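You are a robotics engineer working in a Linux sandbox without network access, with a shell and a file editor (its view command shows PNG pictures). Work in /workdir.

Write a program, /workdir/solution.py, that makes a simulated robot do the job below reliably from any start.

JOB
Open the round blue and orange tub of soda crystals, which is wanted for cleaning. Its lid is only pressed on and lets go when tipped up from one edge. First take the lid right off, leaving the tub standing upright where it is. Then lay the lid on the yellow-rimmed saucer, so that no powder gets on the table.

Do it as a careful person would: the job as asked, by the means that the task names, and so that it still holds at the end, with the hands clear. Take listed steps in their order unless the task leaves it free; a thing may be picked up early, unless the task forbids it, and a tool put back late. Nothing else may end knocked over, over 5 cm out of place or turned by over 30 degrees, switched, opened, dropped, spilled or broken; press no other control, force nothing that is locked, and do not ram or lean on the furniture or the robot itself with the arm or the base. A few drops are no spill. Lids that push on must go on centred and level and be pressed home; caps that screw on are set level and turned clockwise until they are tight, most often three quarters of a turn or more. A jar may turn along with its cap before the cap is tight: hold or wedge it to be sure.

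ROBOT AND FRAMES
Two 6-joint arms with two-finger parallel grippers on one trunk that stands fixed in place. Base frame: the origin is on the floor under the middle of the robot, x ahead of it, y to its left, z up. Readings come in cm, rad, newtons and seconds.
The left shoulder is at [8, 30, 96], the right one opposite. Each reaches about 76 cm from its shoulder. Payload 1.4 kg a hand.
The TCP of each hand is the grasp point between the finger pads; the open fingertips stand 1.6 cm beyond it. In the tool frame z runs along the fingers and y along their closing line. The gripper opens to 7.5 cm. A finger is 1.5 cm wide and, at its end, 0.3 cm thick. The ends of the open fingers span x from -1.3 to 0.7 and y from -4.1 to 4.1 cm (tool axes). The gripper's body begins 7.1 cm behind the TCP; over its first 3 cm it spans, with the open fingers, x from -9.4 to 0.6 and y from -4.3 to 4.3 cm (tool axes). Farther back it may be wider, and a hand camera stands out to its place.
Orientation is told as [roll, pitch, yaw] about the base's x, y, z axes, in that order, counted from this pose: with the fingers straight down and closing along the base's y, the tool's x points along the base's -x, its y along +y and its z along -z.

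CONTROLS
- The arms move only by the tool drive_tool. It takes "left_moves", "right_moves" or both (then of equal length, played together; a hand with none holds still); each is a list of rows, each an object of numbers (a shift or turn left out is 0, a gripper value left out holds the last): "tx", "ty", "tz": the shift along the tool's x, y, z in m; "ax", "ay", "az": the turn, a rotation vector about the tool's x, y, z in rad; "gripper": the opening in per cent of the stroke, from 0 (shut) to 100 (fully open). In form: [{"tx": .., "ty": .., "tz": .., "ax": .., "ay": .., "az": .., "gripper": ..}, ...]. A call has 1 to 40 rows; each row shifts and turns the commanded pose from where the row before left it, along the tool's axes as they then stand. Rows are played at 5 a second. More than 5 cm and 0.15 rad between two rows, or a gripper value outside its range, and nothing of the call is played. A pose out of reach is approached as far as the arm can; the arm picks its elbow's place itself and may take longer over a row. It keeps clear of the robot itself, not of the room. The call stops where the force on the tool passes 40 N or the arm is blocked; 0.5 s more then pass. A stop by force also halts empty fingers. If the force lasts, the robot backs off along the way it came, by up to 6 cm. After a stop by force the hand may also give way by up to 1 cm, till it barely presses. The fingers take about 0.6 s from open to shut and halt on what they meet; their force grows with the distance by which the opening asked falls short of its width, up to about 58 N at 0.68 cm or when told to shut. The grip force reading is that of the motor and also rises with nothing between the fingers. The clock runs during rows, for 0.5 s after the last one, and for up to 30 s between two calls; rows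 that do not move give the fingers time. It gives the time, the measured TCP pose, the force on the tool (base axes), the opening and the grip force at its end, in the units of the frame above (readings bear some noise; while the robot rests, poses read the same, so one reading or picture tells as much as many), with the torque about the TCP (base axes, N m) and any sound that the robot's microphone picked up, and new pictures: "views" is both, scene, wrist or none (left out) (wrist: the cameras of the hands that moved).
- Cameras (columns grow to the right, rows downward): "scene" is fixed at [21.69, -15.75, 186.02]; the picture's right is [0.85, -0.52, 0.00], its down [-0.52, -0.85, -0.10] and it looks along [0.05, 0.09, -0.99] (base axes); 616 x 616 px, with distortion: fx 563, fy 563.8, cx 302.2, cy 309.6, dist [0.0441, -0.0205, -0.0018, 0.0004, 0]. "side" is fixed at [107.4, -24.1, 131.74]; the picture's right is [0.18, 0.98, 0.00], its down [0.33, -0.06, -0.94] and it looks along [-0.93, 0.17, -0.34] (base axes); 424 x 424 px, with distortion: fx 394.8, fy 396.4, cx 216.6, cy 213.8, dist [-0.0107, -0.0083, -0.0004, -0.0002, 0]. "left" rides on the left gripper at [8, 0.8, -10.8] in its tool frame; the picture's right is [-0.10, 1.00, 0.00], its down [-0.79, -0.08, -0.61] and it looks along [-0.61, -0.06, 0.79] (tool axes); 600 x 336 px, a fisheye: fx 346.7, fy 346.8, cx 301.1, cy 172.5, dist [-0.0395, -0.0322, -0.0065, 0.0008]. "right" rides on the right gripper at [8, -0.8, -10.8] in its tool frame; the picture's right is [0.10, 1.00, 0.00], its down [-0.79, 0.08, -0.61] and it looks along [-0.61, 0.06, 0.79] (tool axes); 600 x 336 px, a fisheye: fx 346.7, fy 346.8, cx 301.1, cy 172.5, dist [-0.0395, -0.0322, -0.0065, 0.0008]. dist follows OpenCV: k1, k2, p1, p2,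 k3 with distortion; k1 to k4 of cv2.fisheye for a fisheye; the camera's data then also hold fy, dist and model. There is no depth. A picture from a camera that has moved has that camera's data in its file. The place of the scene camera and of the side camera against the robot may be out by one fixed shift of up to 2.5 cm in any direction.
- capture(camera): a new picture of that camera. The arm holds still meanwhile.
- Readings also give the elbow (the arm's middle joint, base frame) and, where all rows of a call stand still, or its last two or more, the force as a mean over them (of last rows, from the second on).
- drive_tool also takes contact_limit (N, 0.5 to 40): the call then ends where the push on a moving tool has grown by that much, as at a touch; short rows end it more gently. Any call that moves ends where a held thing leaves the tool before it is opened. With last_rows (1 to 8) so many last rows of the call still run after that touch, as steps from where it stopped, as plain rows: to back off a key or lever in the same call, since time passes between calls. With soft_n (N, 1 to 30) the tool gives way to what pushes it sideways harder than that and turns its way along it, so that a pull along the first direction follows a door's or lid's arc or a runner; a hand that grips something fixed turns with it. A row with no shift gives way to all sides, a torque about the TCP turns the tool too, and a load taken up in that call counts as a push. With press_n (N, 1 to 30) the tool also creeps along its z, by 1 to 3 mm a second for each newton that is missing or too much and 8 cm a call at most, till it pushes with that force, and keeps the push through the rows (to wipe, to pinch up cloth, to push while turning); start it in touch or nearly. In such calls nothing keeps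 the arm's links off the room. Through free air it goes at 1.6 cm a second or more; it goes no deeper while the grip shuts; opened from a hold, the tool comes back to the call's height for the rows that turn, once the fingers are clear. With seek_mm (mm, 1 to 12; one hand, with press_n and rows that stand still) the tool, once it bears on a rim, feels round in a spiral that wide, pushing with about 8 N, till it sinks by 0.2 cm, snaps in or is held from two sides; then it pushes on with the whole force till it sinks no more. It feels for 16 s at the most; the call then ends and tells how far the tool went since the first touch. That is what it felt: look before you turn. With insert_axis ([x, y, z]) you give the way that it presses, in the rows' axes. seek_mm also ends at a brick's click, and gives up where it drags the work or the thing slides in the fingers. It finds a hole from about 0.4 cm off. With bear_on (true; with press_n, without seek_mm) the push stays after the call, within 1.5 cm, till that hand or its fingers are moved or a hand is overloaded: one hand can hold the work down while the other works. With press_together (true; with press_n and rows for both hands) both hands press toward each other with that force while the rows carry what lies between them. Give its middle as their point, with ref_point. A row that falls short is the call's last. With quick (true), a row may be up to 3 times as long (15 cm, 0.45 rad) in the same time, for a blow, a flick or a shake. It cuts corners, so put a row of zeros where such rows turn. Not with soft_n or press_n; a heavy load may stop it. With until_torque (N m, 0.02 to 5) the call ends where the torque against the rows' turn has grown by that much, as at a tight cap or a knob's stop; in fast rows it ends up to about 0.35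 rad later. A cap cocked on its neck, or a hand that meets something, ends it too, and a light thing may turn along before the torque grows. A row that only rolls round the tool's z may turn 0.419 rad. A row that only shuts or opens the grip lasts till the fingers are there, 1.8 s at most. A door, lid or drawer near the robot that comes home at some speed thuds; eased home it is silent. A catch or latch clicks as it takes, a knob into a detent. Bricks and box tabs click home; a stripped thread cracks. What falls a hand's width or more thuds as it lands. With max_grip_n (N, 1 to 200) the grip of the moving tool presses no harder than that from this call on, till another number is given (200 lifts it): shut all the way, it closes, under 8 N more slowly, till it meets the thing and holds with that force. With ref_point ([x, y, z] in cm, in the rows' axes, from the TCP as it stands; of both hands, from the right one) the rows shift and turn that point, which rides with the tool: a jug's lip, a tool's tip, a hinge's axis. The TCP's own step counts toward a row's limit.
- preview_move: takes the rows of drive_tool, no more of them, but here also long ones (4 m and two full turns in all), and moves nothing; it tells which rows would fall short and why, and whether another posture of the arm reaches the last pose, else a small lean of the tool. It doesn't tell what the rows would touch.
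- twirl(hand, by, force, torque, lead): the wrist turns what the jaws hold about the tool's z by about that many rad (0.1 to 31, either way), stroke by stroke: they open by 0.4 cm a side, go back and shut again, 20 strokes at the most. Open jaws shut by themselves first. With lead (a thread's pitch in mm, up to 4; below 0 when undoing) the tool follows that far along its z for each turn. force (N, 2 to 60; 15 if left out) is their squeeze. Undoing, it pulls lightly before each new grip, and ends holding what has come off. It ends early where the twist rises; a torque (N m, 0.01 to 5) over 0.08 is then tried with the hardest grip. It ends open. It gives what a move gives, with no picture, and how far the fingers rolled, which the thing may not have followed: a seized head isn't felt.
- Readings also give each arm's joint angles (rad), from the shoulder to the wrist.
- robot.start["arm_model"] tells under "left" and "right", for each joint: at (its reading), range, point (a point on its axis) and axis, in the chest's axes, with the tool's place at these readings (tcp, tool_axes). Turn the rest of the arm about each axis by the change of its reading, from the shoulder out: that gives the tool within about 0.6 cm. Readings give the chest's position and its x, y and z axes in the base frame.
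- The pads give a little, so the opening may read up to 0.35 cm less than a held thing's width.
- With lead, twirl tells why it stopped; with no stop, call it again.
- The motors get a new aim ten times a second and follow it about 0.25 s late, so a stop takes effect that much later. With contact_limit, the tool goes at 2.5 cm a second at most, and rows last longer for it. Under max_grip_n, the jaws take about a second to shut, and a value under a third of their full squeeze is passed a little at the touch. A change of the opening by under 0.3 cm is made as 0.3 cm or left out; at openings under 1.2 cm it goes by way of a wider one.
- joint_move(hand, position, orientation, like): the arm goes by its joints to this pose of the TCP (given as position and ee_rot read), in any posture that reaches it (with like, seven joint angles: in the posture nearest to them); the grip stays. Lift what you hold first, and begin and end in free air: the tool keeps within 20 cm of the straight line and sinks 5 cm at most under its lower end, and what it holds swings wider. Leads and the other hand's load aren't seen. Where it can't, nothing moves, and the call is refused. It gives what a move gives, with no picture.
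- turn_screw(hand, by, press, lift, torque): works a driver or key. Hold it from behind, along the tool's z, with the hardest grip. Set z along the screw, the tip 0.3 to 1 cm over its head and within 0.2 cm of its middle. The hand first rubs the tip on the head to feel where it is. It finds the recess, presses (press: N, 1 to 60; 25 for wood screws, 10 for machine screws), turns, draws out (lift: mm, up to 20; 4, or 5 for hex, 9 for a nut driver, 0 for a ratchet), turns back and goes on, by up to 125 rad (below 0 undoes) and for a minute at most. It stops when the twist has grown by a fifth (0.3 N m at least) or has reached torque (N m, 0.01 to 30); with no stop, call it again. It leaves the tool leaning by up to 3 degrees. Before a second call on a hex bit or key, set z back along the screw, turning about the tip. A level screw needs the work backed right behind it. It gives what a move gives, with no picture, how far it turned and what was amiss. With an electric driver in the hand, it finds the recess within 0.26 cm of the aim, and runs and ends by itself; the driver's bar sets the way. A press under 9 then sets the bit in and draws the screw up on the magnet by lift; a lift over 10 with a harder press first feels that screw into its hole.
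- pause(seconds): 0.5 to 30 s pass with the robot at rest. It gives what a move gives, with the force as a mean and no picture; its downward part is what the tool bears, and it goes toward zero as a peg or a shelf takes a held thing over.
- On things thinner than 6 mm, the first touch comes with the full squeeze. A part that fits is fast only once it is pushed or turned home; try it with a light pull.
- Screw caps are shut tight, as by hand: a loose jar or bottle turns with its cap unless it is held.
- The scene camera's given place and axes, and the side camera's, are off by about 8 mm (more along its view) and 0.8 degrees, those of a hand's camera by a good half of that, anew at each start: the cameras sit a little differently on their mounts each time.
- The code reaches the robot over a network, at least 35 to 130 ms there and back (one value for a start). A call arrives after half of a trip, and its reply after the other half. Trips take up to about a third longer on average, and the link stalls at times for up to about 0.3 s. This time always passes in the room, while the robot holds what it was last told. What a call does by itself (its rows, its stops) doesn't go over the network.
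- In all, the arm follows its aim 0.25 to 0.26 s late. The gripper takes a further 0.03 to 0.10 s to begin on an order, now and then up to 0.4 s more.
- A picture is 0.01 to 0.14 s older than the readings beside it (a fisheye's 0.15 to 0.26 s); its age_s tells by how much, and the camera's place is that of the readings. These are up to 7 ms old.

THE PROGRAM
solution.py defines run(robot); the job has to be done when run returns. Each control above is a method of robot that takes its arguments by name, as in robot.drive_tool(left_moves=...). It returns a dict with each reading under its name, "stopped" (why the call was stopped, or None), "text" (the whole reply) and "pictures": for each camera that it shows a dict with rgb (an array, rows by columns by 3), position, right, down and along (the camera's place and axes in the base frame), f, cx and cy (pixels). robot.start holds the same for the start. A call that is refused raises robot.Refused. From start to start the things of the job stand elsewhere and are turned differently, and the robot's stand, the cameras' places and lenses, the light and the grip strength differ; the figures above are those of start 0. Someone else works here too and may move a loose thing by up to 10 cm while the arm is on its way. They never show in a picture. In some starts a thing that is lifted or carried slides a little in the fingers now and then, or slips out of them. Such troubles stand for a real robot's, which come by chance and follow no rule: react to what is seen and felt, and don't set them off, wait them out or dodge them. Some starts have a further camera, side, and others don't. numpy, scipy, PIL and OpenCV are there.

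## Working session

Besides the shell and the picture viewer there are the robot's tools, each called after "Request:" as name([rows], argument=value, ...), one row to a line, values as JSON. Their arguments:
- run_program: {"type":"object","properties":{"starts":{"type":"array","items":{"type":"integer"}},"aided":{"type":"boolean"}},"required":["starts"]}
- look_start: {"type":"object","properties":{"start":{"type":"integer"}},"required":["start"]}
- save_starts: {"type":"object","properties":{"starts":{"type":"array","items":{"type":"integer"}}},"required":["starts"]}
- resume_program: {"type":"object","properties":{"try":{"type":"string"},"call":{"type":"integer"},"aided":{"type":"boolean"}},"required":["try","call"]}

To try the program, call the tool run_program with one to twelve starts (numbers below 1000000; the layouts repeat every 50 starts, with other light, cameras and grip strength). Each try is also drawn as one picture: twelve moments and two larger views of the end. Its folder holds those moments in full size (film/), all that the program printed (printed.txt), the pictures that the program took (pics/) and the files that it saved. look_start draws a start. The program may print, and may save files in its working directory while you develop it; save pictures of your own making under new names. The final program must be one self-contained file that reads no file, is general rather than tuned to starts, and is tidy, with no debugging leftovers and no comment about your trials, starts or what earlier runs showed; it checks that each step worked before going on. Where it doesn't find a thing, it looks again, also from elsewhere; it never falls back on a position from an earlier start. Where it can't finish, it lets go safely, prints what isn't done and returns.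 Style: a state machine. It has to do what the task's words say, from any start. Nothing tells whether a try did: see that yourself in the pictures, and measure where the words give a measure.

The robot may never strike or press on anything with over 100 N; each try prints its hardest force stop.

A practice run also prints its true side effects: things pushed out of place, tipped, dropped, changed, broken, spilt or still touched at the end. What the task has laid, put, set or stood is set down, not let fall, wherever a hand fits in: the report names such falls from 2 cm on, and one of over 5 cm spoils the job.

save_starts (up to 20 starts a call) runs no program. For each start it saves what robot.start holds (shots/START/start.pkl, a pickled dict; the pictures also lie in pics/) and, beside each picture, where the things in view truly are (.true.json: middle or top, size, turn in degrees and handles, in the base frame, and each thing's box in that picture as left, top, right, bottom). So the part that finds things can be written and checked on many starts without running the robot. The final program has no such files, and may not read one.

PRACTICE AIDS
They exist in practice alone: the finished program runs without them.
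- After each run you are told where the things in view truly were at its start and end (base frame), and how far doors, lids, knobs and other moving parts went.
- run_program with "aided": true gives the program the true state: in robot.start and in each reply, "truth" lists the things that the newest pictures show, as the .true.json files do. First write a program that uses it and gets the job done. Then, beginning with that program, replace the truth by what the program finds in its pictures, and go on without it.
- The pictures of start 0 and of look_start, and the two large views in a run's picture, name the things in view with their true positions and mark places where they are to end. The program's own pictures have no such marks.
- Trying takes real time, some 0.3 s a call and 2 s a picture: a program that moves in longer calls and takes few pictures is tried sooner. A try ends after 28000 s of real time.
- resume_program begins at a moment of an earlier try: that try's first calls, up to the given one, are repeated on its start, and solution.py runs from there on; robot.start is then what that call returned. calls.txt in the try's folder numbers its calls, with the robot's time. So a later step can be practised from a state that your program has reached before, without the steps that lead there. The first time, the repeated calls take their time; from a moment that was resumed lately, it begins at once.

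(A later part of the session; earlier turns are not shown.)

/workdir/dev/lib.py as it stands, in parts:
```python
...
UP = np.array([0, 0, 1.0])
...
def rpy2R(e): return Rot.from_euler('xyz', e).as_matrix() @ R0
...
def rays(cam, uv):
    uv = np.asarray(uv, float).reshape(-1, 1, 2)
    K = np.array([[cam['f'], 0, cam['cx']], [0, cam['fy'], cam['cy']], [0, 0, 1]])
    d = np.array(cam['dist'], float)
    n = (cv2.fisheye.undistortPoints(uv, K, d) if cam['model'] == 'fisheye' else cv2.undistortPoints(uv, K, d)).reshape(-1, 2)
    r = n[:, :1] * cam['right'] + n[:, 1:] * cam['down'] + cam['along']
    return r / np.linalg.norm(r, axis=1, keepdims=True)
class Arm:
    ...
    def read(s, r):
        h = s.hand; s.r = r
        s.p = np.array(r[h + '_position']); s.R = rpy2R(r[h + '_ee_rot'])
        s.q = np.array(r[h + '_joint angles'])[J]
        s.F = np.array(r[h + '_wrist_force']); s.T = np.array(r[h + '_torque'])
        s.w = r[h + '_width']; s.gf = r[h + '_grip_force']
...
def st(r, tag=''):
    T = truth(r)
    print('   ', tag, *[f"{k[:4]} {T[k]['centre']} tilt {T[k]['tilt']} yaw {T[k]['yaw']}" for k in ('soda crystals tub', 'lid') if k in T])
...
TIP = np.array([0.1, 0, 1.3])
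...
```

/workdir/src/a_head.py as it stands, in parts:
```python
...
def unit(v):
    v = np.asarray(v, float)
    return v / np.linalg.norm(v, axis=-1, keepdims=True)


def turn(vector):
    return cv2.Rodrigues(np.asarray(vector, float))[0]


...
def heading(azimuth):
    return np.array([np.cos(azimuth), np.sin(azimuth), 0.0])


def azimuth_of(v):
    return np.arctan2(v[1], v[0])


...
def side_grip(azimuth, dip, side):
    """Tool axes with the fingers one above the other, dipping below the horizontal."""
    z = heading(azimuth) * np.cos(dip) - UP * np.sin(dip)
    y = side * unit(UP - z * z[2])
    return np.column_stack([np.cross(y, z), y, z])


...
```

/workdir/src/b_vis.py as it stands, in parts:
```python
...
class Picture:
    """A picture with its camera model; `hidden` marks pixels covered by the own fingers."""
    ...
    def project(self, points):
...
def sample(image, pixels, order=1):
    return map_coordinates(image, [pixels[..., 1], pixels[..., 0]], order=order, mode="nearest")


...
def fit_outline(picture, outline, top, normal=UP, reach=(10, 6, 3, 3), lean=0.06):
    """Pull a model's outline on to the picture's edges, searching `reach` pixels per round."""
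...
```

View /workdir/v/a.png

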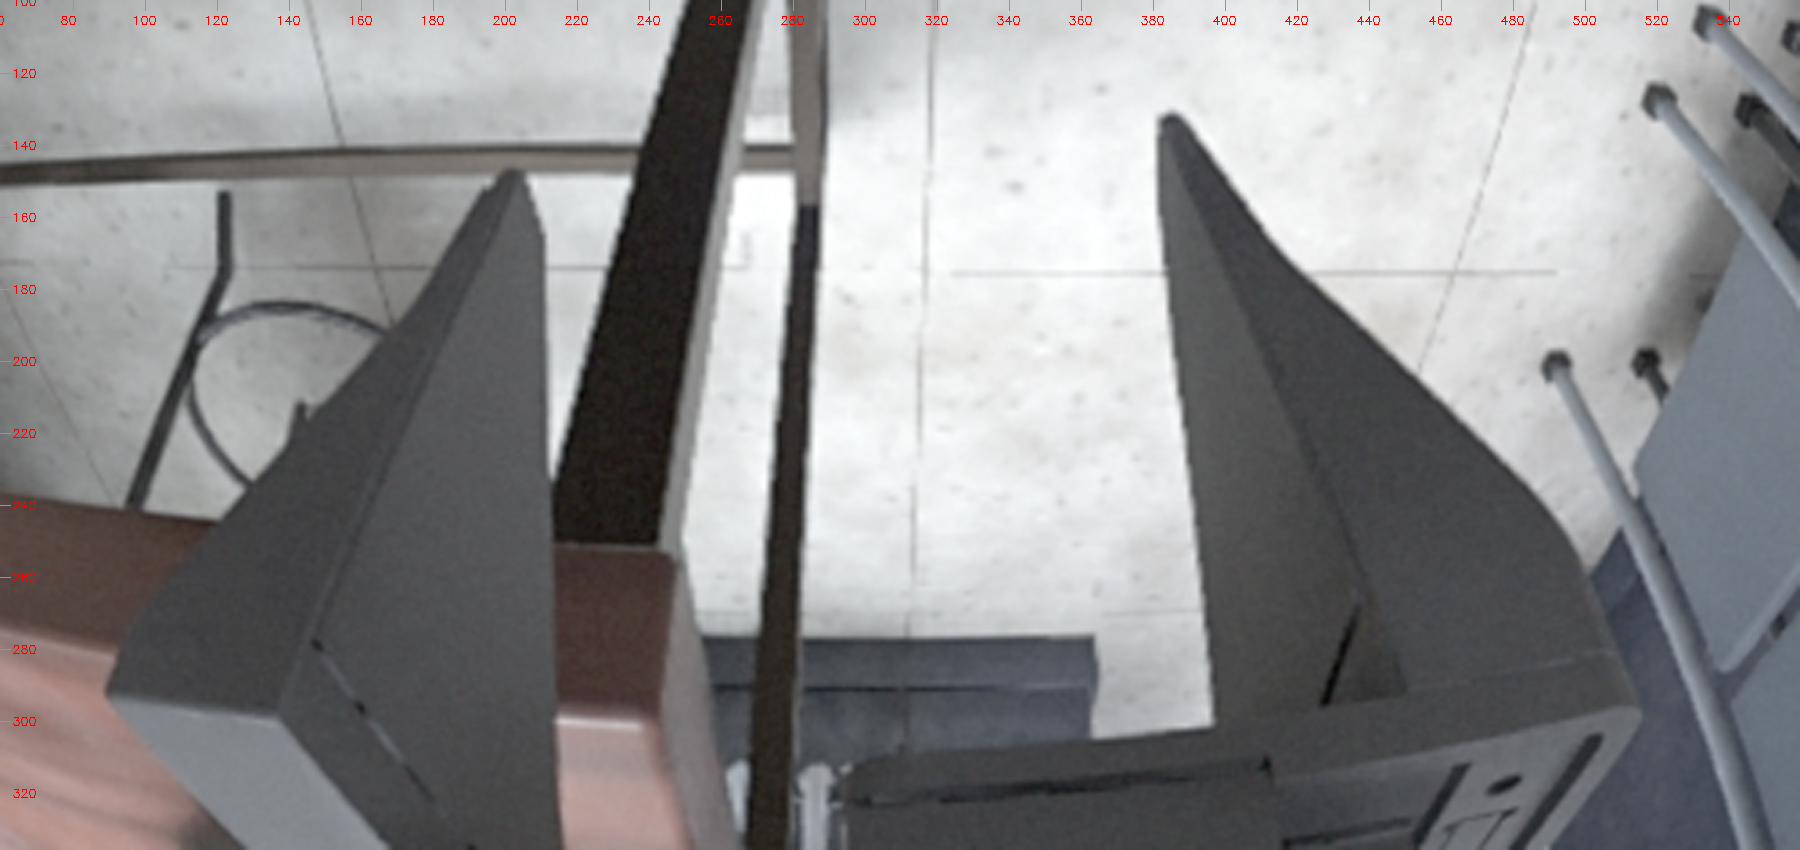

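```bash
cd /workdir && cat > dev/t5.py <<'E'
for f in ('a_head','b_vis'): exec(open(f'src/{f}.py').read())
import pickle,sys
sys.path.insert(0,'dev'); from lib import rays, rpy2R
np.set_printoptions(precision=2,suppress=True,linewidth=150)
def toolcam(s,h):
    c=dict(s['pictures'][h]); R=rpy2R(s[h+'_ee_rot']); p=np.array(s[h+'_position'])
    c['position']=R.T@(c['position']-p)
    for k in ('right','down','along'): c[k]=R.T@c[k]
    return c
for i in (0,1,16,20):
    s=pickle.load(open(f'shots/{i}/start.pkl','rb'))
    for h in ('left','right'):
        c=toolcam(s,h); print(i,h,c['position'],c['along'],c['f'],c['cx'],c['cy'],c['dist'],s[h+'_width'])
s=pickle.load(open('shots/16/start.pkl','rb')); c=toolcam(s,'left')
def back(uv,axis,val,d):
    r=rays(c,uv); o=c['position']+d; return o+r*((val-o[axis])/r[:,axis])[:,None]
Ac=[(204,149.5),(136.7,296.7)]; Bc=[(383,135.6),(450.3,291)]
Ao=[(201.2,146.7),(193.7,152.3),(181.7,172.3),(167.8,190.6),(140,221.7),(115,248),(97,269),(89,291)]
Bo=[(387.3,131.7),(401.2,150.9),(416.4,170.9),(454,202.8),(484.5,232.8),(498.4,252.3),(515,297)]
Ai=[(205.3,148),(210.9,164.8),(212,210.6),(213.1,244),(214.2,299.5)]
Bi=[(381.2,133.4),(381.4,155),(388.7,224.5),(396.4,300)]
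for d in ([0,0,0],[0,0.1,0],[0,0.2,0]):
    print(d); print(back(Ac,1,-3.75,d),back(Bc,1,3.75,d))
def f(x):
    a,b=back(Ac,1,-3.75,[0,x[0],0]),back(Bc,1,3.75,[0,x[0],0]); return (a-b)[:,[0,2]].ravel()
r=least_squares(f,[0]); print(r.x,r.fun); d=np.array([0,r.x[0],0])
a,b=back(Ac,1,-3.75,d),back(Bc,1,3.75,d); print(a,b)
x0=(a[:,0].mean()+b[:,0].mean())/2
print(back(Ao,0,x0,d)); print(back(Bo,0,x0,d)); print(back(Ai,1,-3.75,d)); print(back(Bi,1,3.75,d))
E
python3 dev/t5.py
```

```text
0 left [  7.93   0.76 -10.76] [-0.61 -0.06  0.79] 346.7 301.1 172.5 [-0.04 -0.03 -0.01  0.  ] 7.49
0 right [  8.05  -0.7  -10.86] [-0.61  0.06  0.79] 346.7 301.1 172.5 [-0.04 -0.03 -0.01  0.  ] 7.49
1 left [  8.     0.82 -10.79] [-0.61 -0.06  0.79] 346.7 301.1 172.5 [-0.04 -0.03 -0.01  0.  ] 7.51
1 right [  7.97  -0.84 -10.86] [-0.61  0.06  0.79] 346.7 301.1 172.5 [-0.04 -0.03 -0.01  0.  ] 7.51
16 left [  8.     0.77 -10.76] [-0.61 -0.06  0.79] 346.7 301.1 172.5 [-0.04 -0.03 -0.01  0.  ] 7.5
16 right [  7.96  -0.71 -10.86] [-0.61  0.06  0.79] 346.7 301.1 172.5 [-0.04 -0.03 -0.01  0.  ] 7.5
20 left [  8.02   0.77 -10.75] [-0.61 -0.06  0.79] 346.7 301.1 172.5 [-0.04 -0.03 -0.01  0.  ] 7.5
20 right [  7.89  -0.81 -10.87] [-0.61  0.06  0.79] 346.7 301.1 172.5 [-0.04 -0.03 -0.01  0.  ] 7.5
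[0, 0, 0]
[[ 1.02 -3.75  0.27]
 [ 1.77 -3.75 -6.98]] [[-0.54  3.75  2.63]
 [ 0.79  3.75 -6.62]]
[0, 0.1, 0]
[[ 0.86 -3.75  0.52]
 [ 1.63 -3.75 -6.9 ]] [[-0.26  3.75  2.18]
 [ 1.03  3.75 -6.76]]
[0, 0.2, 0]
[[ 0.71 -3.75  0.76]
 [ 1.49 -3.75 -6.82]] [[ 0.03  3.75  1.73]
 [ 1.27  3.75 -6.9 ]]
[0.32] [ 0.15 -0.14 -0.24  0.35]
[[ 0.52 -3.75  1.05]
 [ 1.33 -3.75 -6.72]] [[ 0.37  3.75  1.2 ]
 [ 1.56  3.75 -7.06]]
[[ 0.95 -3.66  0.62]
 [ 0.95 -3.89  0.26]
 [ 0.95 -4.05 -1.03]
 [ 0.95 -4.31 -2.05]
 [ 0.95 -4.91 -3.57]
 [ 0.95 -5.48 -4.74]
 [ 0.95 -5.87 -5.63]
 [ 0.95 -5.85 -6.49]]
[[ 0.95  3.78  0.56]
 [ 0.95  4.01 -0.8 ]
 [ 0.95  4.26 -2.01]
 [ 0.95  5.05 -3.69]
 [ 0.95  5.59 -5.04]
 [ 0.95  5.76 -5.81]
 [ 0.95  5.72 -7.32]]
[[ 0.47 -3.75  1.24]
 [-0.47 -3.75  1.31]
 [-1.83 -3.75 -0.21]
 [-2.75 -3.75 -1.34]
 [-4.04 -3.75 -3.38]]
[[ 0.25  3.75  1.57]
 [-0.72  3.75  1.35]
 [-2.65  3.75 -0.97]
 [-4.2   3.75 -3.78]]
```

```bash
cd /workdir && cat > dev/t6.py <<'E'
for f in ('a_head','b_vis'): exec(open(f'src/{f}.py').read())
import pickle,sys,time
sys.path.insert(0,'dev'); from lib import rays, rpy2R
np.set_printoptions(precision=2,suppress=True,linewidth=150)
def toolcam(s,h):
    c=dict(s['pictures'][h]); R=rpy2R(s[h+'_ee_rot']); p=np.array(s[h+'_position'])
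    c['position']=R.T@(c['position']-p)
    for k in ('right','down','along'): c[k]=R.T@c[k]
    return c
ZO=np.array([1.1,-1.5,-3.3,-5.0]); TO=np.array([0.2,0.7,1.45,2.2])
ZI=np.array([1.3,-1.0,-3.0]); XI=np.array([-0.6,-2.5,-3.8])
TIPX=np.array([0.4,1.3])
def lines(par):
    to,xi,tip=par[:4],par[4:7],par[7:9]
    O=np.c_[np.full(4,0.6),to,ZO]; I=np.c_[xi,np.zeros(3),ZI]
    segs=[(O[k],O[k+1]) for k in range(3)]+[(I[k],I[k+1]) for k in range(2)]+[(np.array([tip[0],0,tip[1]]),I[0]),(np.array([tip[0],0.03,tip[1]]),np.array([tip[0],0.13,tip[1]]))]
    P=[];T=[]
    for (a,b),n in zip(segs,(8,5,4,7,4,3,4)):
        for u in (np.arange(n)+.5)/n: P.append(a+(b-a)*u); T.append(unit(b-a))
    P=np.array(P)+[0,3.75,0];T=np.array(T); m=np.array([1,-1,1])
    return np.vstack([P,P*m]),np.vstack([T,T*m])
par=np.r_[TO,XI,TIPX]
pics=[]
for i in range(36):
    s=pickle.load(open(f'shots/{i}/start.pkl','rb'))
    for h in ('left','right'):
        p=Picture(toolcam(s,h)); g=cv2.GaussianBlur(np.sqrt(p.rgb).mean(2),(0,0),1.0); p.g=g; p.gy,p.gx=np.gradient(g); pics.append(p)
def score(p,P,T,D):
    u=p.project(P); n=unit(p.project(P+.02*T)-u)[:,::-1]*[1,-1]
    U=p.project(P[None]-D[:,None])
    g=np.abs(sample(p.gx,U)*n[:,0]+sample(p.gy,U)*n[:,1])
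    return (g/(g+0.3)).mean(1)
def calib(p,P,T):
    d=np.zeros(3)
    for step,n in ((0.08,11),(0.025,4)):
        a=np.arange(-n,n+1)*step
        D=d+np.stack(np.meshgrid(a,a,a[1::2]),-1).reshape(-1,3)@p.axes
        s=score(p,P,T,D); d=D[s.argmax()]
    return d,s.max()
for it in range(4):
    P,T=lines(par); t0=time.time(); res=[calib(p,P,T) for p in pics]; D=np.array([r[0] for r in res]); S=np.array([r[1] for r in res])
    print('mean',D.mean(0),D[0::2].mean(0),D[1::2].mean(0),'sd',D.std(0),'score',np.percentile(S,[0,10,50,100]),(time.time()-t0)/72)
    m=np.median(D,0)*[1,0,1]
    # refine template with the offsets centred
    H=[];N=[];W=[]
    for p,d in zip(pics,D):
        u=p.project(P-d); n=unit(p.project(P-d+.02*T)-u)[:,::-1]*[1,-1]; st=np.arange(-4,4.1,.25)
        U=u[:,None]+n[:,None]*st[:,None]; g=np.abs(sample(p.gx,U)*n[:,:1]+sample(p.gy,U)*n[:,1:])
        H.append(u+n*st[g.argmax(1)][:,None]); N.append(n); W.append(g.max(1)>0.3)
    def f(x):
        Q,_=lines(x); return np.concatenate([(((p.project(Q-(d-m))-h)*n).sum(1))[w] for p,d,h,n,w in zip(pics,D,H,N,W)]+[(x-par)*3])
    r=least_squares(f,par,loss='soft_l1'); par=r.x; print(par,np.median(np.abs(r.fun)))
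print(np.c_[D,S][np.argsort(S)[:10]],np.argsort(S)[:10])
P,T=lines(par); out=[]
for k in list(np.argsort(S)[:6])+[0,1,32]:
    p=pics[k]; d,_=calib(p,P,T); im=cv2.resize((255*(p.rgb[100:300,100:500,::-1]/255)**.7).astype(np.uint8),None,fx=1.5,fy=1.5)
    for u in p.project(P-d): cv2.circle(im,tuple(((u-[100,100]+.5)*1.5).astype(int)),1,(0,0,255),-1)
    out.append(im)
cv2.imwrite('v/a.png',np.vstack([np.hstack(out[k:k+3]) for k in (0,3,6)]))
E
python3 dev/t6.py
```

```text
mean [-0.08 -0.01 -0.23] [-0.01 -0.02 -0.32] [-0.14 -0.01 -0.14] sd [0.42 0.31 0.41] score [0.47 0.62 0.74 0.86] 0.09781270225842793
[ 0.26  0.75  1.54  2.24 -0.76 -2.56 -3.77  0.46  1.53] 0.4213134466975077
mean [-0.05 -0.02 -0.05] [ 0.   -0.02 -0.12] [-0.1  -0.02  0.01] sd [0.41 0.3  0.42] score [0.47 0.62 0.75 0.87] 0.10626248187488979
[ 0.26  0.76  1.55  2.24 -0.78 -2.55 -3.77  0.47  1.52] 0.4268503340112962
mean [-0.05 -0.02 -0.05] [ 0.01 -0.02 -0.11] [-0.1  -0.02  0.02] sd [0.41 0.31 0.42] score [0.47 0.63 0.75 0.87] 0.10790723893377516
[ 0.26  0.76  1.54  2.24 -0.8  -2.56 -3.78  0.47  1.53] 0.4508614697412184
mean [-0.05 -0.02 -0.04] [ 0.   -0.02 -0.11] [-0.1  -0.02  0.02] sd [0.41 0.31 0.42] score [0.47 0.62 0.75 0.87] 0.10461424787839253
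[ 0.26  0.76  1.55  2.24 -0.79 -2.55 -3.78  0.47  1.53] 0.467125785911464
[[-0.15 -0.33 -0.93  0.47]
 [-0.59 -0.26  0.34  0.48]
 [ 0.47  0.81 -0.81  0.53]
 [-0.01 -0.11  0.28  0.56]
 [-0.95 -0.69  0.43  0.58]
 [ 0.34 -0.35 -0.21  0.59]
 [-0.8   0.21  0.27  0.62]
 [ 0.24  0.3  -0.14  0.62]
 [ 0.41 -0.07 -0.13  0.66]
 [-0.39  0.33  0.59  0.66]] [11 65 61 52  5 39 53 71 64 43]
```

View /workdir/v/a.png

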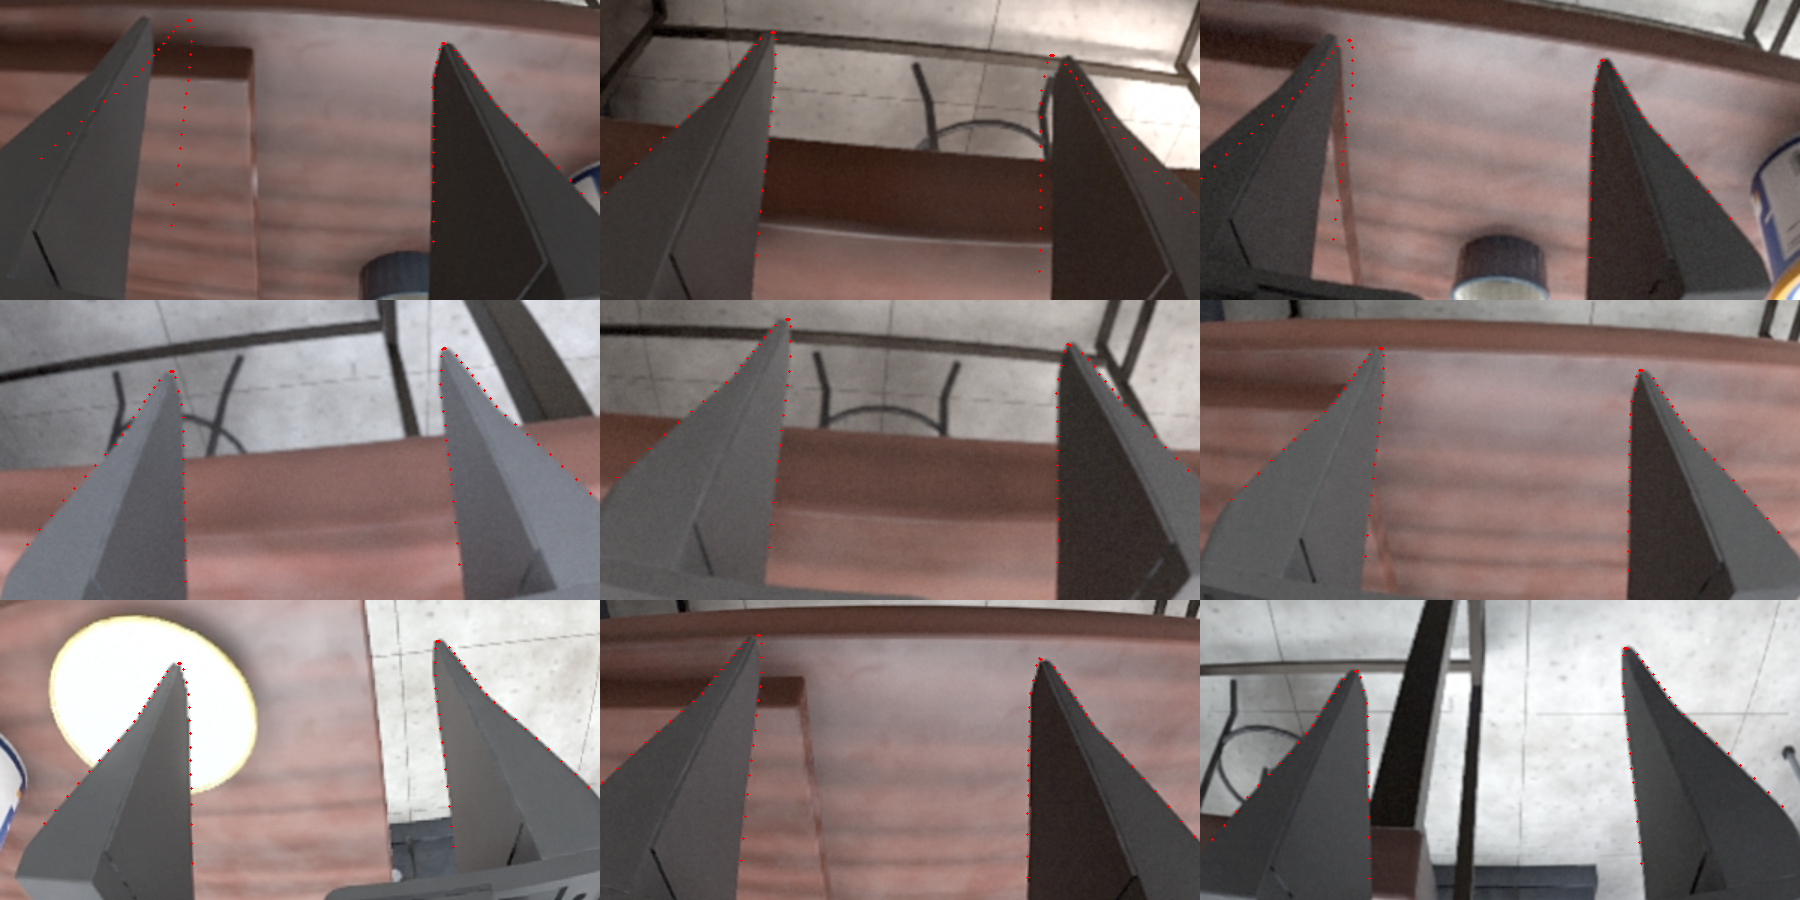

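```bash
cd /workdir
cat > src/c_kin.py <<'E'


# ---------------------------------------------------------------- the arms

class Kinematics:
    """A swivel, three parallel pitch joints, and a wrist whose yaw and roll axes meet."""

    STRAIGHT = np.array([0, 0, np.pi / 2, 0, np.pi / 2, 0])

    def __init__(self, start, hand):
        model, chest = start["arm_model"][hand], np.array(start["chest axes"])
        self.at = np.array(model["at"])[JOINTS]
        self.low, self.high = np.array(model["range"])[JOINTS].T
        self.axis = unit(np.array(model["axis"])[JOINTS] @ chest)
        self.point = start["chest position"] + np.array(model["point"])[JOINTS] @ chest
        self.tcp = start["chest position"] + np.array(model["tcp"]) @ chest
        self.tool = Rotation.from_matrix((np.array(model["tool_axes"]) @ chest).T).as_matrix()

        position, self.level, points, axes = self.chain(self.STRAIGHT)
        wrist = points[4] + axes[4] * (axes[4] @ (points[5] - points[4]))
        self.wrist = self.level.T @ (wrist - position)
        self.signs = np.sign([axes[0, 2], axes[1, 1], axes[2, 1], axes[3, 1], axes[4, 2], axes[5, 0]])
        self.links = np.diff(np.vstack([points[:4], wrist]), axis=0) @ [1j, 0, 1]

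    def chain(self, q):
        """The tool's position and axes, and a point and the axis of each joint."""
        rotation, shift, points, axes = np.eye(3), np.zeros(3), [], []
        for point, axis, angle in zip(self.point, self.axis, q - self.at):
            points.append(rotation @ point + shift)
            axes.append(rotation @ axis)
            rotation = rotation @ turn(axis * angle)
            shift = points[-1] - rotation @ point
        return rotation @ self.tcp + shift, rotation @ self.tool, np.array(points), np.array(axes)

    def pose(self, q):
        return self.chain(q)[:2]

    def solve(self, position, axes):
        """The joint angles for a pose, elbow up and whatever their limits; None if too far."""
        reach = position + axes @ self.wrist - self.point[0]
        swivel = azimuth_of(reach)
        pitch, yaw, roll = Rotation.from_matrix(
            turn(-swivel * UP) @ axes @ self.level.T).as_euler("YZX")
        foot, upper, fore, hand = self.links
        goal = reach[2] + 1j * np.hypot(*reach[:2]) - foot - hand * np.exp(1j * pitch)
        cosine = (abs(goal) ** 2 - abs(upper) ** 2 - abs(fore) ** 2) / (2 * abs(upper * fore))
        if abs(cosine) > 1:
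            return None
        elbow = np.arccos(cosine) - np.angle(fore / upper)
        shoulder = np.angle(goal / (upper + fore * np.exp(1j * elbow)))
        angles = [swivel, shoulder, elbow, pitch - shoulder - elbow, yaw, roll]
        return self.STRAIGHT + self.signs * angles

    def margin(self, q):
        """How far the joints are from their limits, a stretched elbow and a locked wrist."""
        if q is None:
            return -1.0
        return min(*(q - self.low), *(self.high - q), q[2] - 0.4, np.sin(q[4]) - 0.2)

    def give(self, q, force):
        """By how much the soft joints must be aimed beyond q for the tips to push so."""
        position, tool, points, axes = self.chain(q)
        return np.cross(axes, position + tool @ TIP - points) @ force / 100 / STIFFNESS
E
cat > dev/t7.py <<'E'
for f in ('a_head','b_vis','c_kin'): exec(open(f'src/{f}.py').read())
import pickle,json,time
np.set_printoptions(precision=2,suppress=True,linewidth=170)
s=pickle.load(open('shots/7/start.pkl','rb'))
K={h:Kinematics(s,h) for h in HANDS}
rng=np.random.default_rng(0)
for h in HANDS:
    k=K[h]; print(k.wrist,k.links,k.signs)
    for _ in range(3):
        q=rng.uniform([-1,0,.6,-1,.3,-2],[1,1,2.2,1,2.8,2]); p,R=k.pose(q); q2=k.solve(p,R); print(q-q2, k.pose(q2)[0]-p)
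def best(h,c,phi,obl,dips,Q=22):
    k=K[h]; u=heading(phi); b=(-9,)
    for a in obl:
      for dip in dips:
        for sg in (1,-1):
            R=side_grip(phi+a,dip,sg); q=k.solve(c-u*5.4-R@TIP,R)
            if k.margin(q)<0: continue
            g=k.give(q,Q*u); m=k.margin(q+g); m0=k.margin(q)
            sc=min(m,m0,0.3)-3*max(0,np.abs(g).max()-0.15)-0.1*abs(a)
            if sc>b[0]: b=(sc,np.degrees(a),np.degrees(dip),sg,np.abs(g).max(),q)
    return b
for c in ([68.9,-20.8],[72.1,-10.9],[67.5,12.7],[51,-11],[36.4,-20.1],[42.8,-0.7]):
    c=np.array([*c,97.0]); print(c)
    for ph in HANDS:
        o=[]
        for phi in np.radians(np.arange(-150,-29,7.5)):
            r=[]
            for h,f in (('left',phi),('right',phi+np.pi)):
                r.append(best(h,c,f,np.radians(np.arange(-40,41,10)),[np.radians(-6)]) if h==ph else best(h,c,f,np.radians(np.arange(-50,51,10)),np.radians([5,20])))
            o.append((min(r[0][0],r[1][0]),np.degrees(phi),r))
        o.sort(key=lambda x:-x[0])
        for x in o[:2]: print('  pry',ph,'%.2f phi %.0f'%x[:2],*[(np.array(r[:5]),r[5]) if len(r)>1 else None for r in x[2]])
E
time python3 dev/t7.py
```

```text
[ -4.4   -0.   -16.62] [ 4.09 +2.j  26.4  +0.j   6.  +24.5j -0.   +7.4j] [-1.  1.  1.  1.  1. -1.]
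[-0. -0.  0.  0.  0.  0.] [-0. -0.  0.]
[-0. -0.  0. -0. -0. -0.] [ 0. -0. -0.]
[ 0. -0. -0.  0.  0.  0.] [0. 0. 0.]
[ -4.4   -0.01 -16.63] [ 4.09 +2.j   26.4  -0.j    6.  +24.5j  -0.   +7.41j] [ 1.  1.  1.  1. -1.  1.]
[-0.  0. -0. -0. -0. -0.] [-0. -0. -0.]
[ 0. -0.  0.  0. -0.  0.] [ 0. -0.  0.]
[-0.  0. -0.  0.  0.  0.] [-0.  0. -0.]
[ 68.9 -20.8  97. ]
  pry left 0.13 phi -90 (array([ 0.13, 30.  , -6.  ,  1.  ,  0.19]), array([ 0.57,  1.37,  0.71, -0.63,  1.1 , -1.52])) (array([  0.14, -50.  ,  20.  ,   1.  ,   0.17]), array([-0.2 ,  0.91,  1.11,  0.08,  0.75,  1.17]))
  pry left 0.08 phi -82 (array([ 0.25, 20.  , -6.  ,  1.  ,  0.15]), array([ 0.57,  1.35,  0.77, -0.67,  1.05, -1.51])) (array([  0.08, -50.  ,  20.  ,   1.  ,   0.17]), array([-0.21,  1.1 ,  0.72,  0.36,  0.63,  1.05]))
  pry right 0.01 phi -90 (array([ 0.12, 30.  ,  5.  ,  1.  ,  0.19]), array([ 0.57,  1.28,  0.71, -0.32,  1.1 , -1.62])) (array([  0.01, -40.  ,  -6.  ,   1.  ,   0.17]), array([-0.23,  1.22,  1.07, -0.95,  0.48,  1.77]))
  pry right -0.07 phi -98 (array([-0.07, 40.  ,  5.  ,  1.  ,  0.22]), array([ 0.58,  1.32,  0.62, -0.28,  1.15, -1.61])) (array([  0.15, -40.  ,  -6.  ,   1.  ,   0.17]), array([-0.22,  1.09,  1.33, -1.03,  0.62,  1.72]))
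[ 72.1 -10.9  97. ]
  pry left 0.13 phi -90 (array([ 0.17, 20.  , -6.  ,  1.  ,  0.18]), array([ 0.35,  1.37,  0.74, -0.7 ,  0.71, -1.45])) (array([  0.13, -40.  ,   5.  ,   1.  ,   0.18]), array([-0.05,  1.19,  0.88, -0.35,  0.65,  1.46]))
  pry left 0.11 phi -98 (array([ 0.11, 30.  , -6.  ,  1.  ,  0.19]), array([ 0.36,  1.38,  0.71, -0.67,  0.76, -1.46])) (array([  0.18, -30.  ,   5.  ,   1.  ,   0.17]), array([-0.06,  1.19,  0.87, -0.33,  0.6 ,  1.44]))
  pry right 0.13 phi -90 (array([ 0.17, 20.  ,  5.  ,  1.  ,  0.18]), array([ 0.35,  1.26,  0.74, -0.29,  0.7 , -1.67])) (array([  0.13, -40.  ,  -6.  ,   1.  ,   0.18]), array([-0.05,  1.3 ,  0.88, -0.79,  0.66,  1.71]))
  pry right 0.11 phi -98 (array([ 0.11, 30.  ,  5.  ,  1.  ,  0.19]), array([ 0.36,  1.28,  0.7 , -0.28,  0.75, -1.66])) (array([  0.18, -30.  ,  -6.  ,   1.  ,   0.17]), array([-0.05,  1.31,  0.88, -0.79,  0.61,  1.72]))
[67.5 12.7 97. ]
  pry left 0.15 phi -90 (array([ 0.15, 40.  , -6.  , -1.  ,  0.17]), array([-0.09,  1.1 ,  1.3 , -1.01,  0.62,  1.72])) (array([  0.21, -20.  ,   5.  ,  -1.  ,   0.17]), array([ 0.41,  1.05,  1.15, -0.5 ,  0.76, -1.66]))
  pry left 0.13 phi -82 (array([ 0.2 , 40.  , -6.  , -1.  ,  0.16]), array([-0.07,  1.  ,  1.51, -1.09,  0.77,  1.68])) (array([  0.13, -30.  ,   5.  ,  -1.  ,   0.19]), array([ 0.42,  1.07,  1.12, -0.5 ,  0.81, -1.65]))
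  pry right 0.17 phi -90 (array([ 0.17, 40.  , 20.  , -1.  ,  0.17]), array([-0.07,  0.94,  1.06,  0.13,  0.7 ,  1.13])) (array([  0.21, -20.  ,  -6.  ,  -1.  ,   0.17]), array([ 0.41,  1.17,  1.15, -0.9 ,  0.76, -1.46]))
  pry right 0.14 phi -98 (array([ 0.14, 50.  , 20.  , -1.  ,  0.17]), array([-0.07,  0.93,  1.07,  0.09,  0.75,  1.17])) (array([  0.28, -10.  ,  -6.  ,  -1.  ,   0.15]), array([ 0.4 ,  1.16,  1.16, -0.92,  0.71, -1.45]))
[ 51. -11.  97.]
  pry left 0.25 phi -105 (array([ 0.25, 30.  , -6.  , -1.  ,  0.15]), array([ 0.36,  0.96,  1.6 , -1.17,  0.63,  1.72])) (array([  0.27, -20.  ,  20.  ,   1.  ,   0.11]), array([-0.07,  0.33,  2.05, -0.19,  0.63,  1.05]))
  pry left 0.25 phi -98 (array([ 0.27, 20.  , -6.  , -1.  ,  0.14]), array([ 0.36,  0.97,  1.59, -1.18,  0.58,  1.73])) (array([  0.25, -30.  ,  20.  ,   1.  ,   0.12]), array([-0.07,  0.33,  2.06, -0.24,  0.67,  1.1 ]))
  pry right -0.05 phi -82 (array([0.3 , 0.  , 5.  , 1.  , 0.11]), array([ 0.46,  0.6 ,  2.01, -0.88,  0.6 , -1.7 ])) (array([ -0.05, -40.  ,  -6.  ,   1.  ,   0.13]), array([-0.1 ,  0.76,  2.09, -1.51,  0.48,  1.77]))
  pry right -0.05 phi -90 (array([ 0.28, 10.  ,  5.  ,  1.  ,  0.12]), array([ 0.47,  0.6 ,  2.01, -0.9 ,  0.65, -1.69])) (array([ -0.05, -30.  ,  -6.  ,   1.  ,   0.12]), array([-0.1 ,  0.77,  2.08, -1.53,  0.43,  1.8 ]))
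[ 36.4 -20.1  97. ]
  pry left 0.21 phi -128 (array([ 0.22, 40.  , -6.  , -1.  ,  0.15]), array([ 0.64,  0.89,  1.76, -1.24,  0.69,  1.7 ])) (array([  0.21, -10.  ,  20.  ,   1.  ,   0.05]), array([-0.48, -0.35,  2.67,  0.06,  0.49,  0.82]))
  pry left 0.20 phi -120 (array([ 0.23, 30.  , -6.  , -1.  ,  0.14]), array([ 0.63,  0.89,  1.76, -1.25,  0.64,  1.71])) (array([  0.2 , -20.  ,  20.  ,   1.  ,   0.08]), array([-0.48, -0.36,  2.69, -0.  ,  0.52,  0.89]))
  pry right -9.00 phi -150 (array([ 0.06, 50.  , 20.  , -1.  ,  0.17]), array([0.64, 0.89, 1.12, 0.25, 0.57, 0.97])) None
  pry right -9.00 phi -142 (array([ 0.15, 50.  , 20.  , -1.  ,  0.17]), array([0.65, 0.75, 1.39, 0.  , 0.69, 1.11])) None
[42.8 -0.7 97. ]
  pry left -0.09 phi -120 (array([-0.09, 40.  , -6.  , -1.  ,  0.13]), array([ 0.19,  0.8 ,  2.01, -1.53,  0.37,  1.84])) (array([0.3 , 0.  , 5.  , 1.  , 0.06]), array([ 0.23,  0.3 ,  2.55, -1.15,  0.76,  1.48]))
  pry left -9.00 phi -150 None (array([ 0.3 ,  0.  , 20.  ,  1.  ,  0.13]), array([ 0.62, -0.14,  2.66, -0.6 ,  1.66,  1.6 ]))
  pry right -9.00 phi -150 (array([-0.02, 50.  , 20.  , -1.  ,  0.14]), array([0.24, 0.97, 0.86, 1.12, 0.36, 0.2 ])) None
  pry right -9.00 phi -142 (array([-0.  , 40.  , 20.  , -1.  ,  0.13]), array([0.24, 1.06, 0.68, 1.34, 0.35, 0.06])) None
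real	0m3.759s
user	0m3.618s
sys	0m0.135s
```

```bash
cd /workdir && cat > dev/dv.py <<'E'
import pickle,json,time,glob,sys,os
for f in ('a_head','b_vis','c_kin'): exec(open(f'/workdir/src/{f}.py').read())
np.set_printoptions(precision=2,suppress=True,linewidth=170)
def load_pic(path):
    d=json.load(open(path[:-4]+'.json')); d['rgb']=cv2.imread(path)[:,:,::-1]; return d
def draw(p,outline,top,normal,scale=1.5,col=(0,255,0),im=None):
    if im is None:
        im=p.rgb[:,:,::-1].copy(); im[p.hidden>0]=im[p.hidden>0]*0.7+[60,0,60]
        im=cv2.resize(im.astype(np.uint8),None,fx=scale,fy=scale,interpolation=cv2.INTER_CUBIC)
    for pts,_,_,keep,_ in outline(p.position,top,normal):
        for u in p.project(pts[keep]): cv2.circle(im,tuple(np.round((u+.5)*scale-.5).astype(int)),1,col,-1)
    return im
def grid(ims,n,out='/workdir/v/a.png'):
    H=max(i.shape[0] for i in ims); W=max(i.shape[1] for i in ims)
    ims=[np.pad(i,((0,H-i.shape[0]),(0,W-i.shape[1]),(0,0))) for i in ims]
    while len(ims)%n: ims.append(ims[0]*0)
    cv2.imwrite(out,np.vstack([np.hstack(ims[k:k+n]) for k in range(0,len(ims),n)]))
E
cat runs/014_start7/pics/007_left.json | head -c 900; echo; ls runs/004_start7 runs/005_start7 runs/007_start7 runs/013_start7/pics
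cat > dev/t8.py <<'E'
exec(open('dev/dv.py').read())
ims=[]
for f,top in (('003_left',[51.45,-11.55,100]),('007_left',[51.45,-11.55,100.3]),('012_right',[51.4,-11.6,99.7]),('017_left',[51.45,-11.55,100.3])):
    p=Picture(load_pic(f'runs/014_start7/pics/{f}.png'))
    t0=time.time(); r=fit_outline(p,tub_outline,np.array(top),reach=(20,12,6,3,3)); print(r,time.time()-t0)
    ims.append(draw(p,tub_outline,r.top,r.normal))
grid(ims,2)
E
python3 dev/t8.py
```

```text
{"position": [58.01, 6.57, 97.28], "right": [-0.138, 0.0725, 0.9878], "down": [-0.8353, 0.5275, -0.1555], "along": [-0.5323, -0.8465, -0.0122], "f": 346.7, "cx": 301.1, "cy": 172.5, "fy": 346.8, "dist": [-0.0395, -0.0322, -0.0065, 0.0008], "model": "fisheye", "age_s": 0.199}
runs/004_start7:
a.pkl
b.pkl
c.pkl
calls.txt
d.pkl
e.pkl
film
film.png
pics
printed.txt
solution.py

runs/005_start7:
a.pkl
b.pkl
c.pkl
calls.txt
d.pkl
film
film.png
pics
printed.txt
solution.py
t0.pkl
t1.pkl
t2.pkl
t3.pkl
t4.pkl
t5.pkl

runs/007_start7:
a.pkl
c.pkl
calls.txt
d.pkl
e.pkl
film
film.png
pics
printed.txt
solution.py
t0.pkl
t1.pkl
t2.pkl
t3.pkl
t4.pkl
t5.pkl
t6.pkl
t7.pkl
t8.pkl
t9.pkl

runs/013_start7/pics:
000_left.json
000_left.png
000_right.json
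000_right.png
000_scene.json
000_scene.png
000_side.json
000_side.png
003_left.json
003_left.png
008_left.json
008_left.png
014_scene.json
014_scene.png
015_side.json
015_side.png
016_left.json
016_left.png
017_left.json
017_left.png
018_left.json
018_left.png
019_left.json
019_left.png
020_left.json
020_left.png
021_left.json
021_left.png
023_side.json
023_side.png
Fit(top=array([ 51.42, -11.52, 100.1 ]), normal=array([-0.03, -0.  ,  1.  ]), found=202, share=np.float64(0.7453874538745388)) 0.21426939964294434
Fit(top=array([ 51.27, -11.54, 100.41]), normal=array([-0.02,  0.  ,  1.  ]), found=107, share=np.float64(0.6184971098265896)) 0.1965315341949463
Fit(top=array([ 49.63, -11.73,  99.63]), normal=array([-0.05,  0.03,  1.  ]), found=55, share=np.float64(0.5670103092783505)) 0.1882610321044922
Fit(top=array([ 50.78, -12.17, 100.49]), normal=array([-0.03,  0.01,  1.  ]), found=96, share=np.float64(0.5581395348837209)) 0.2091960906982422
```

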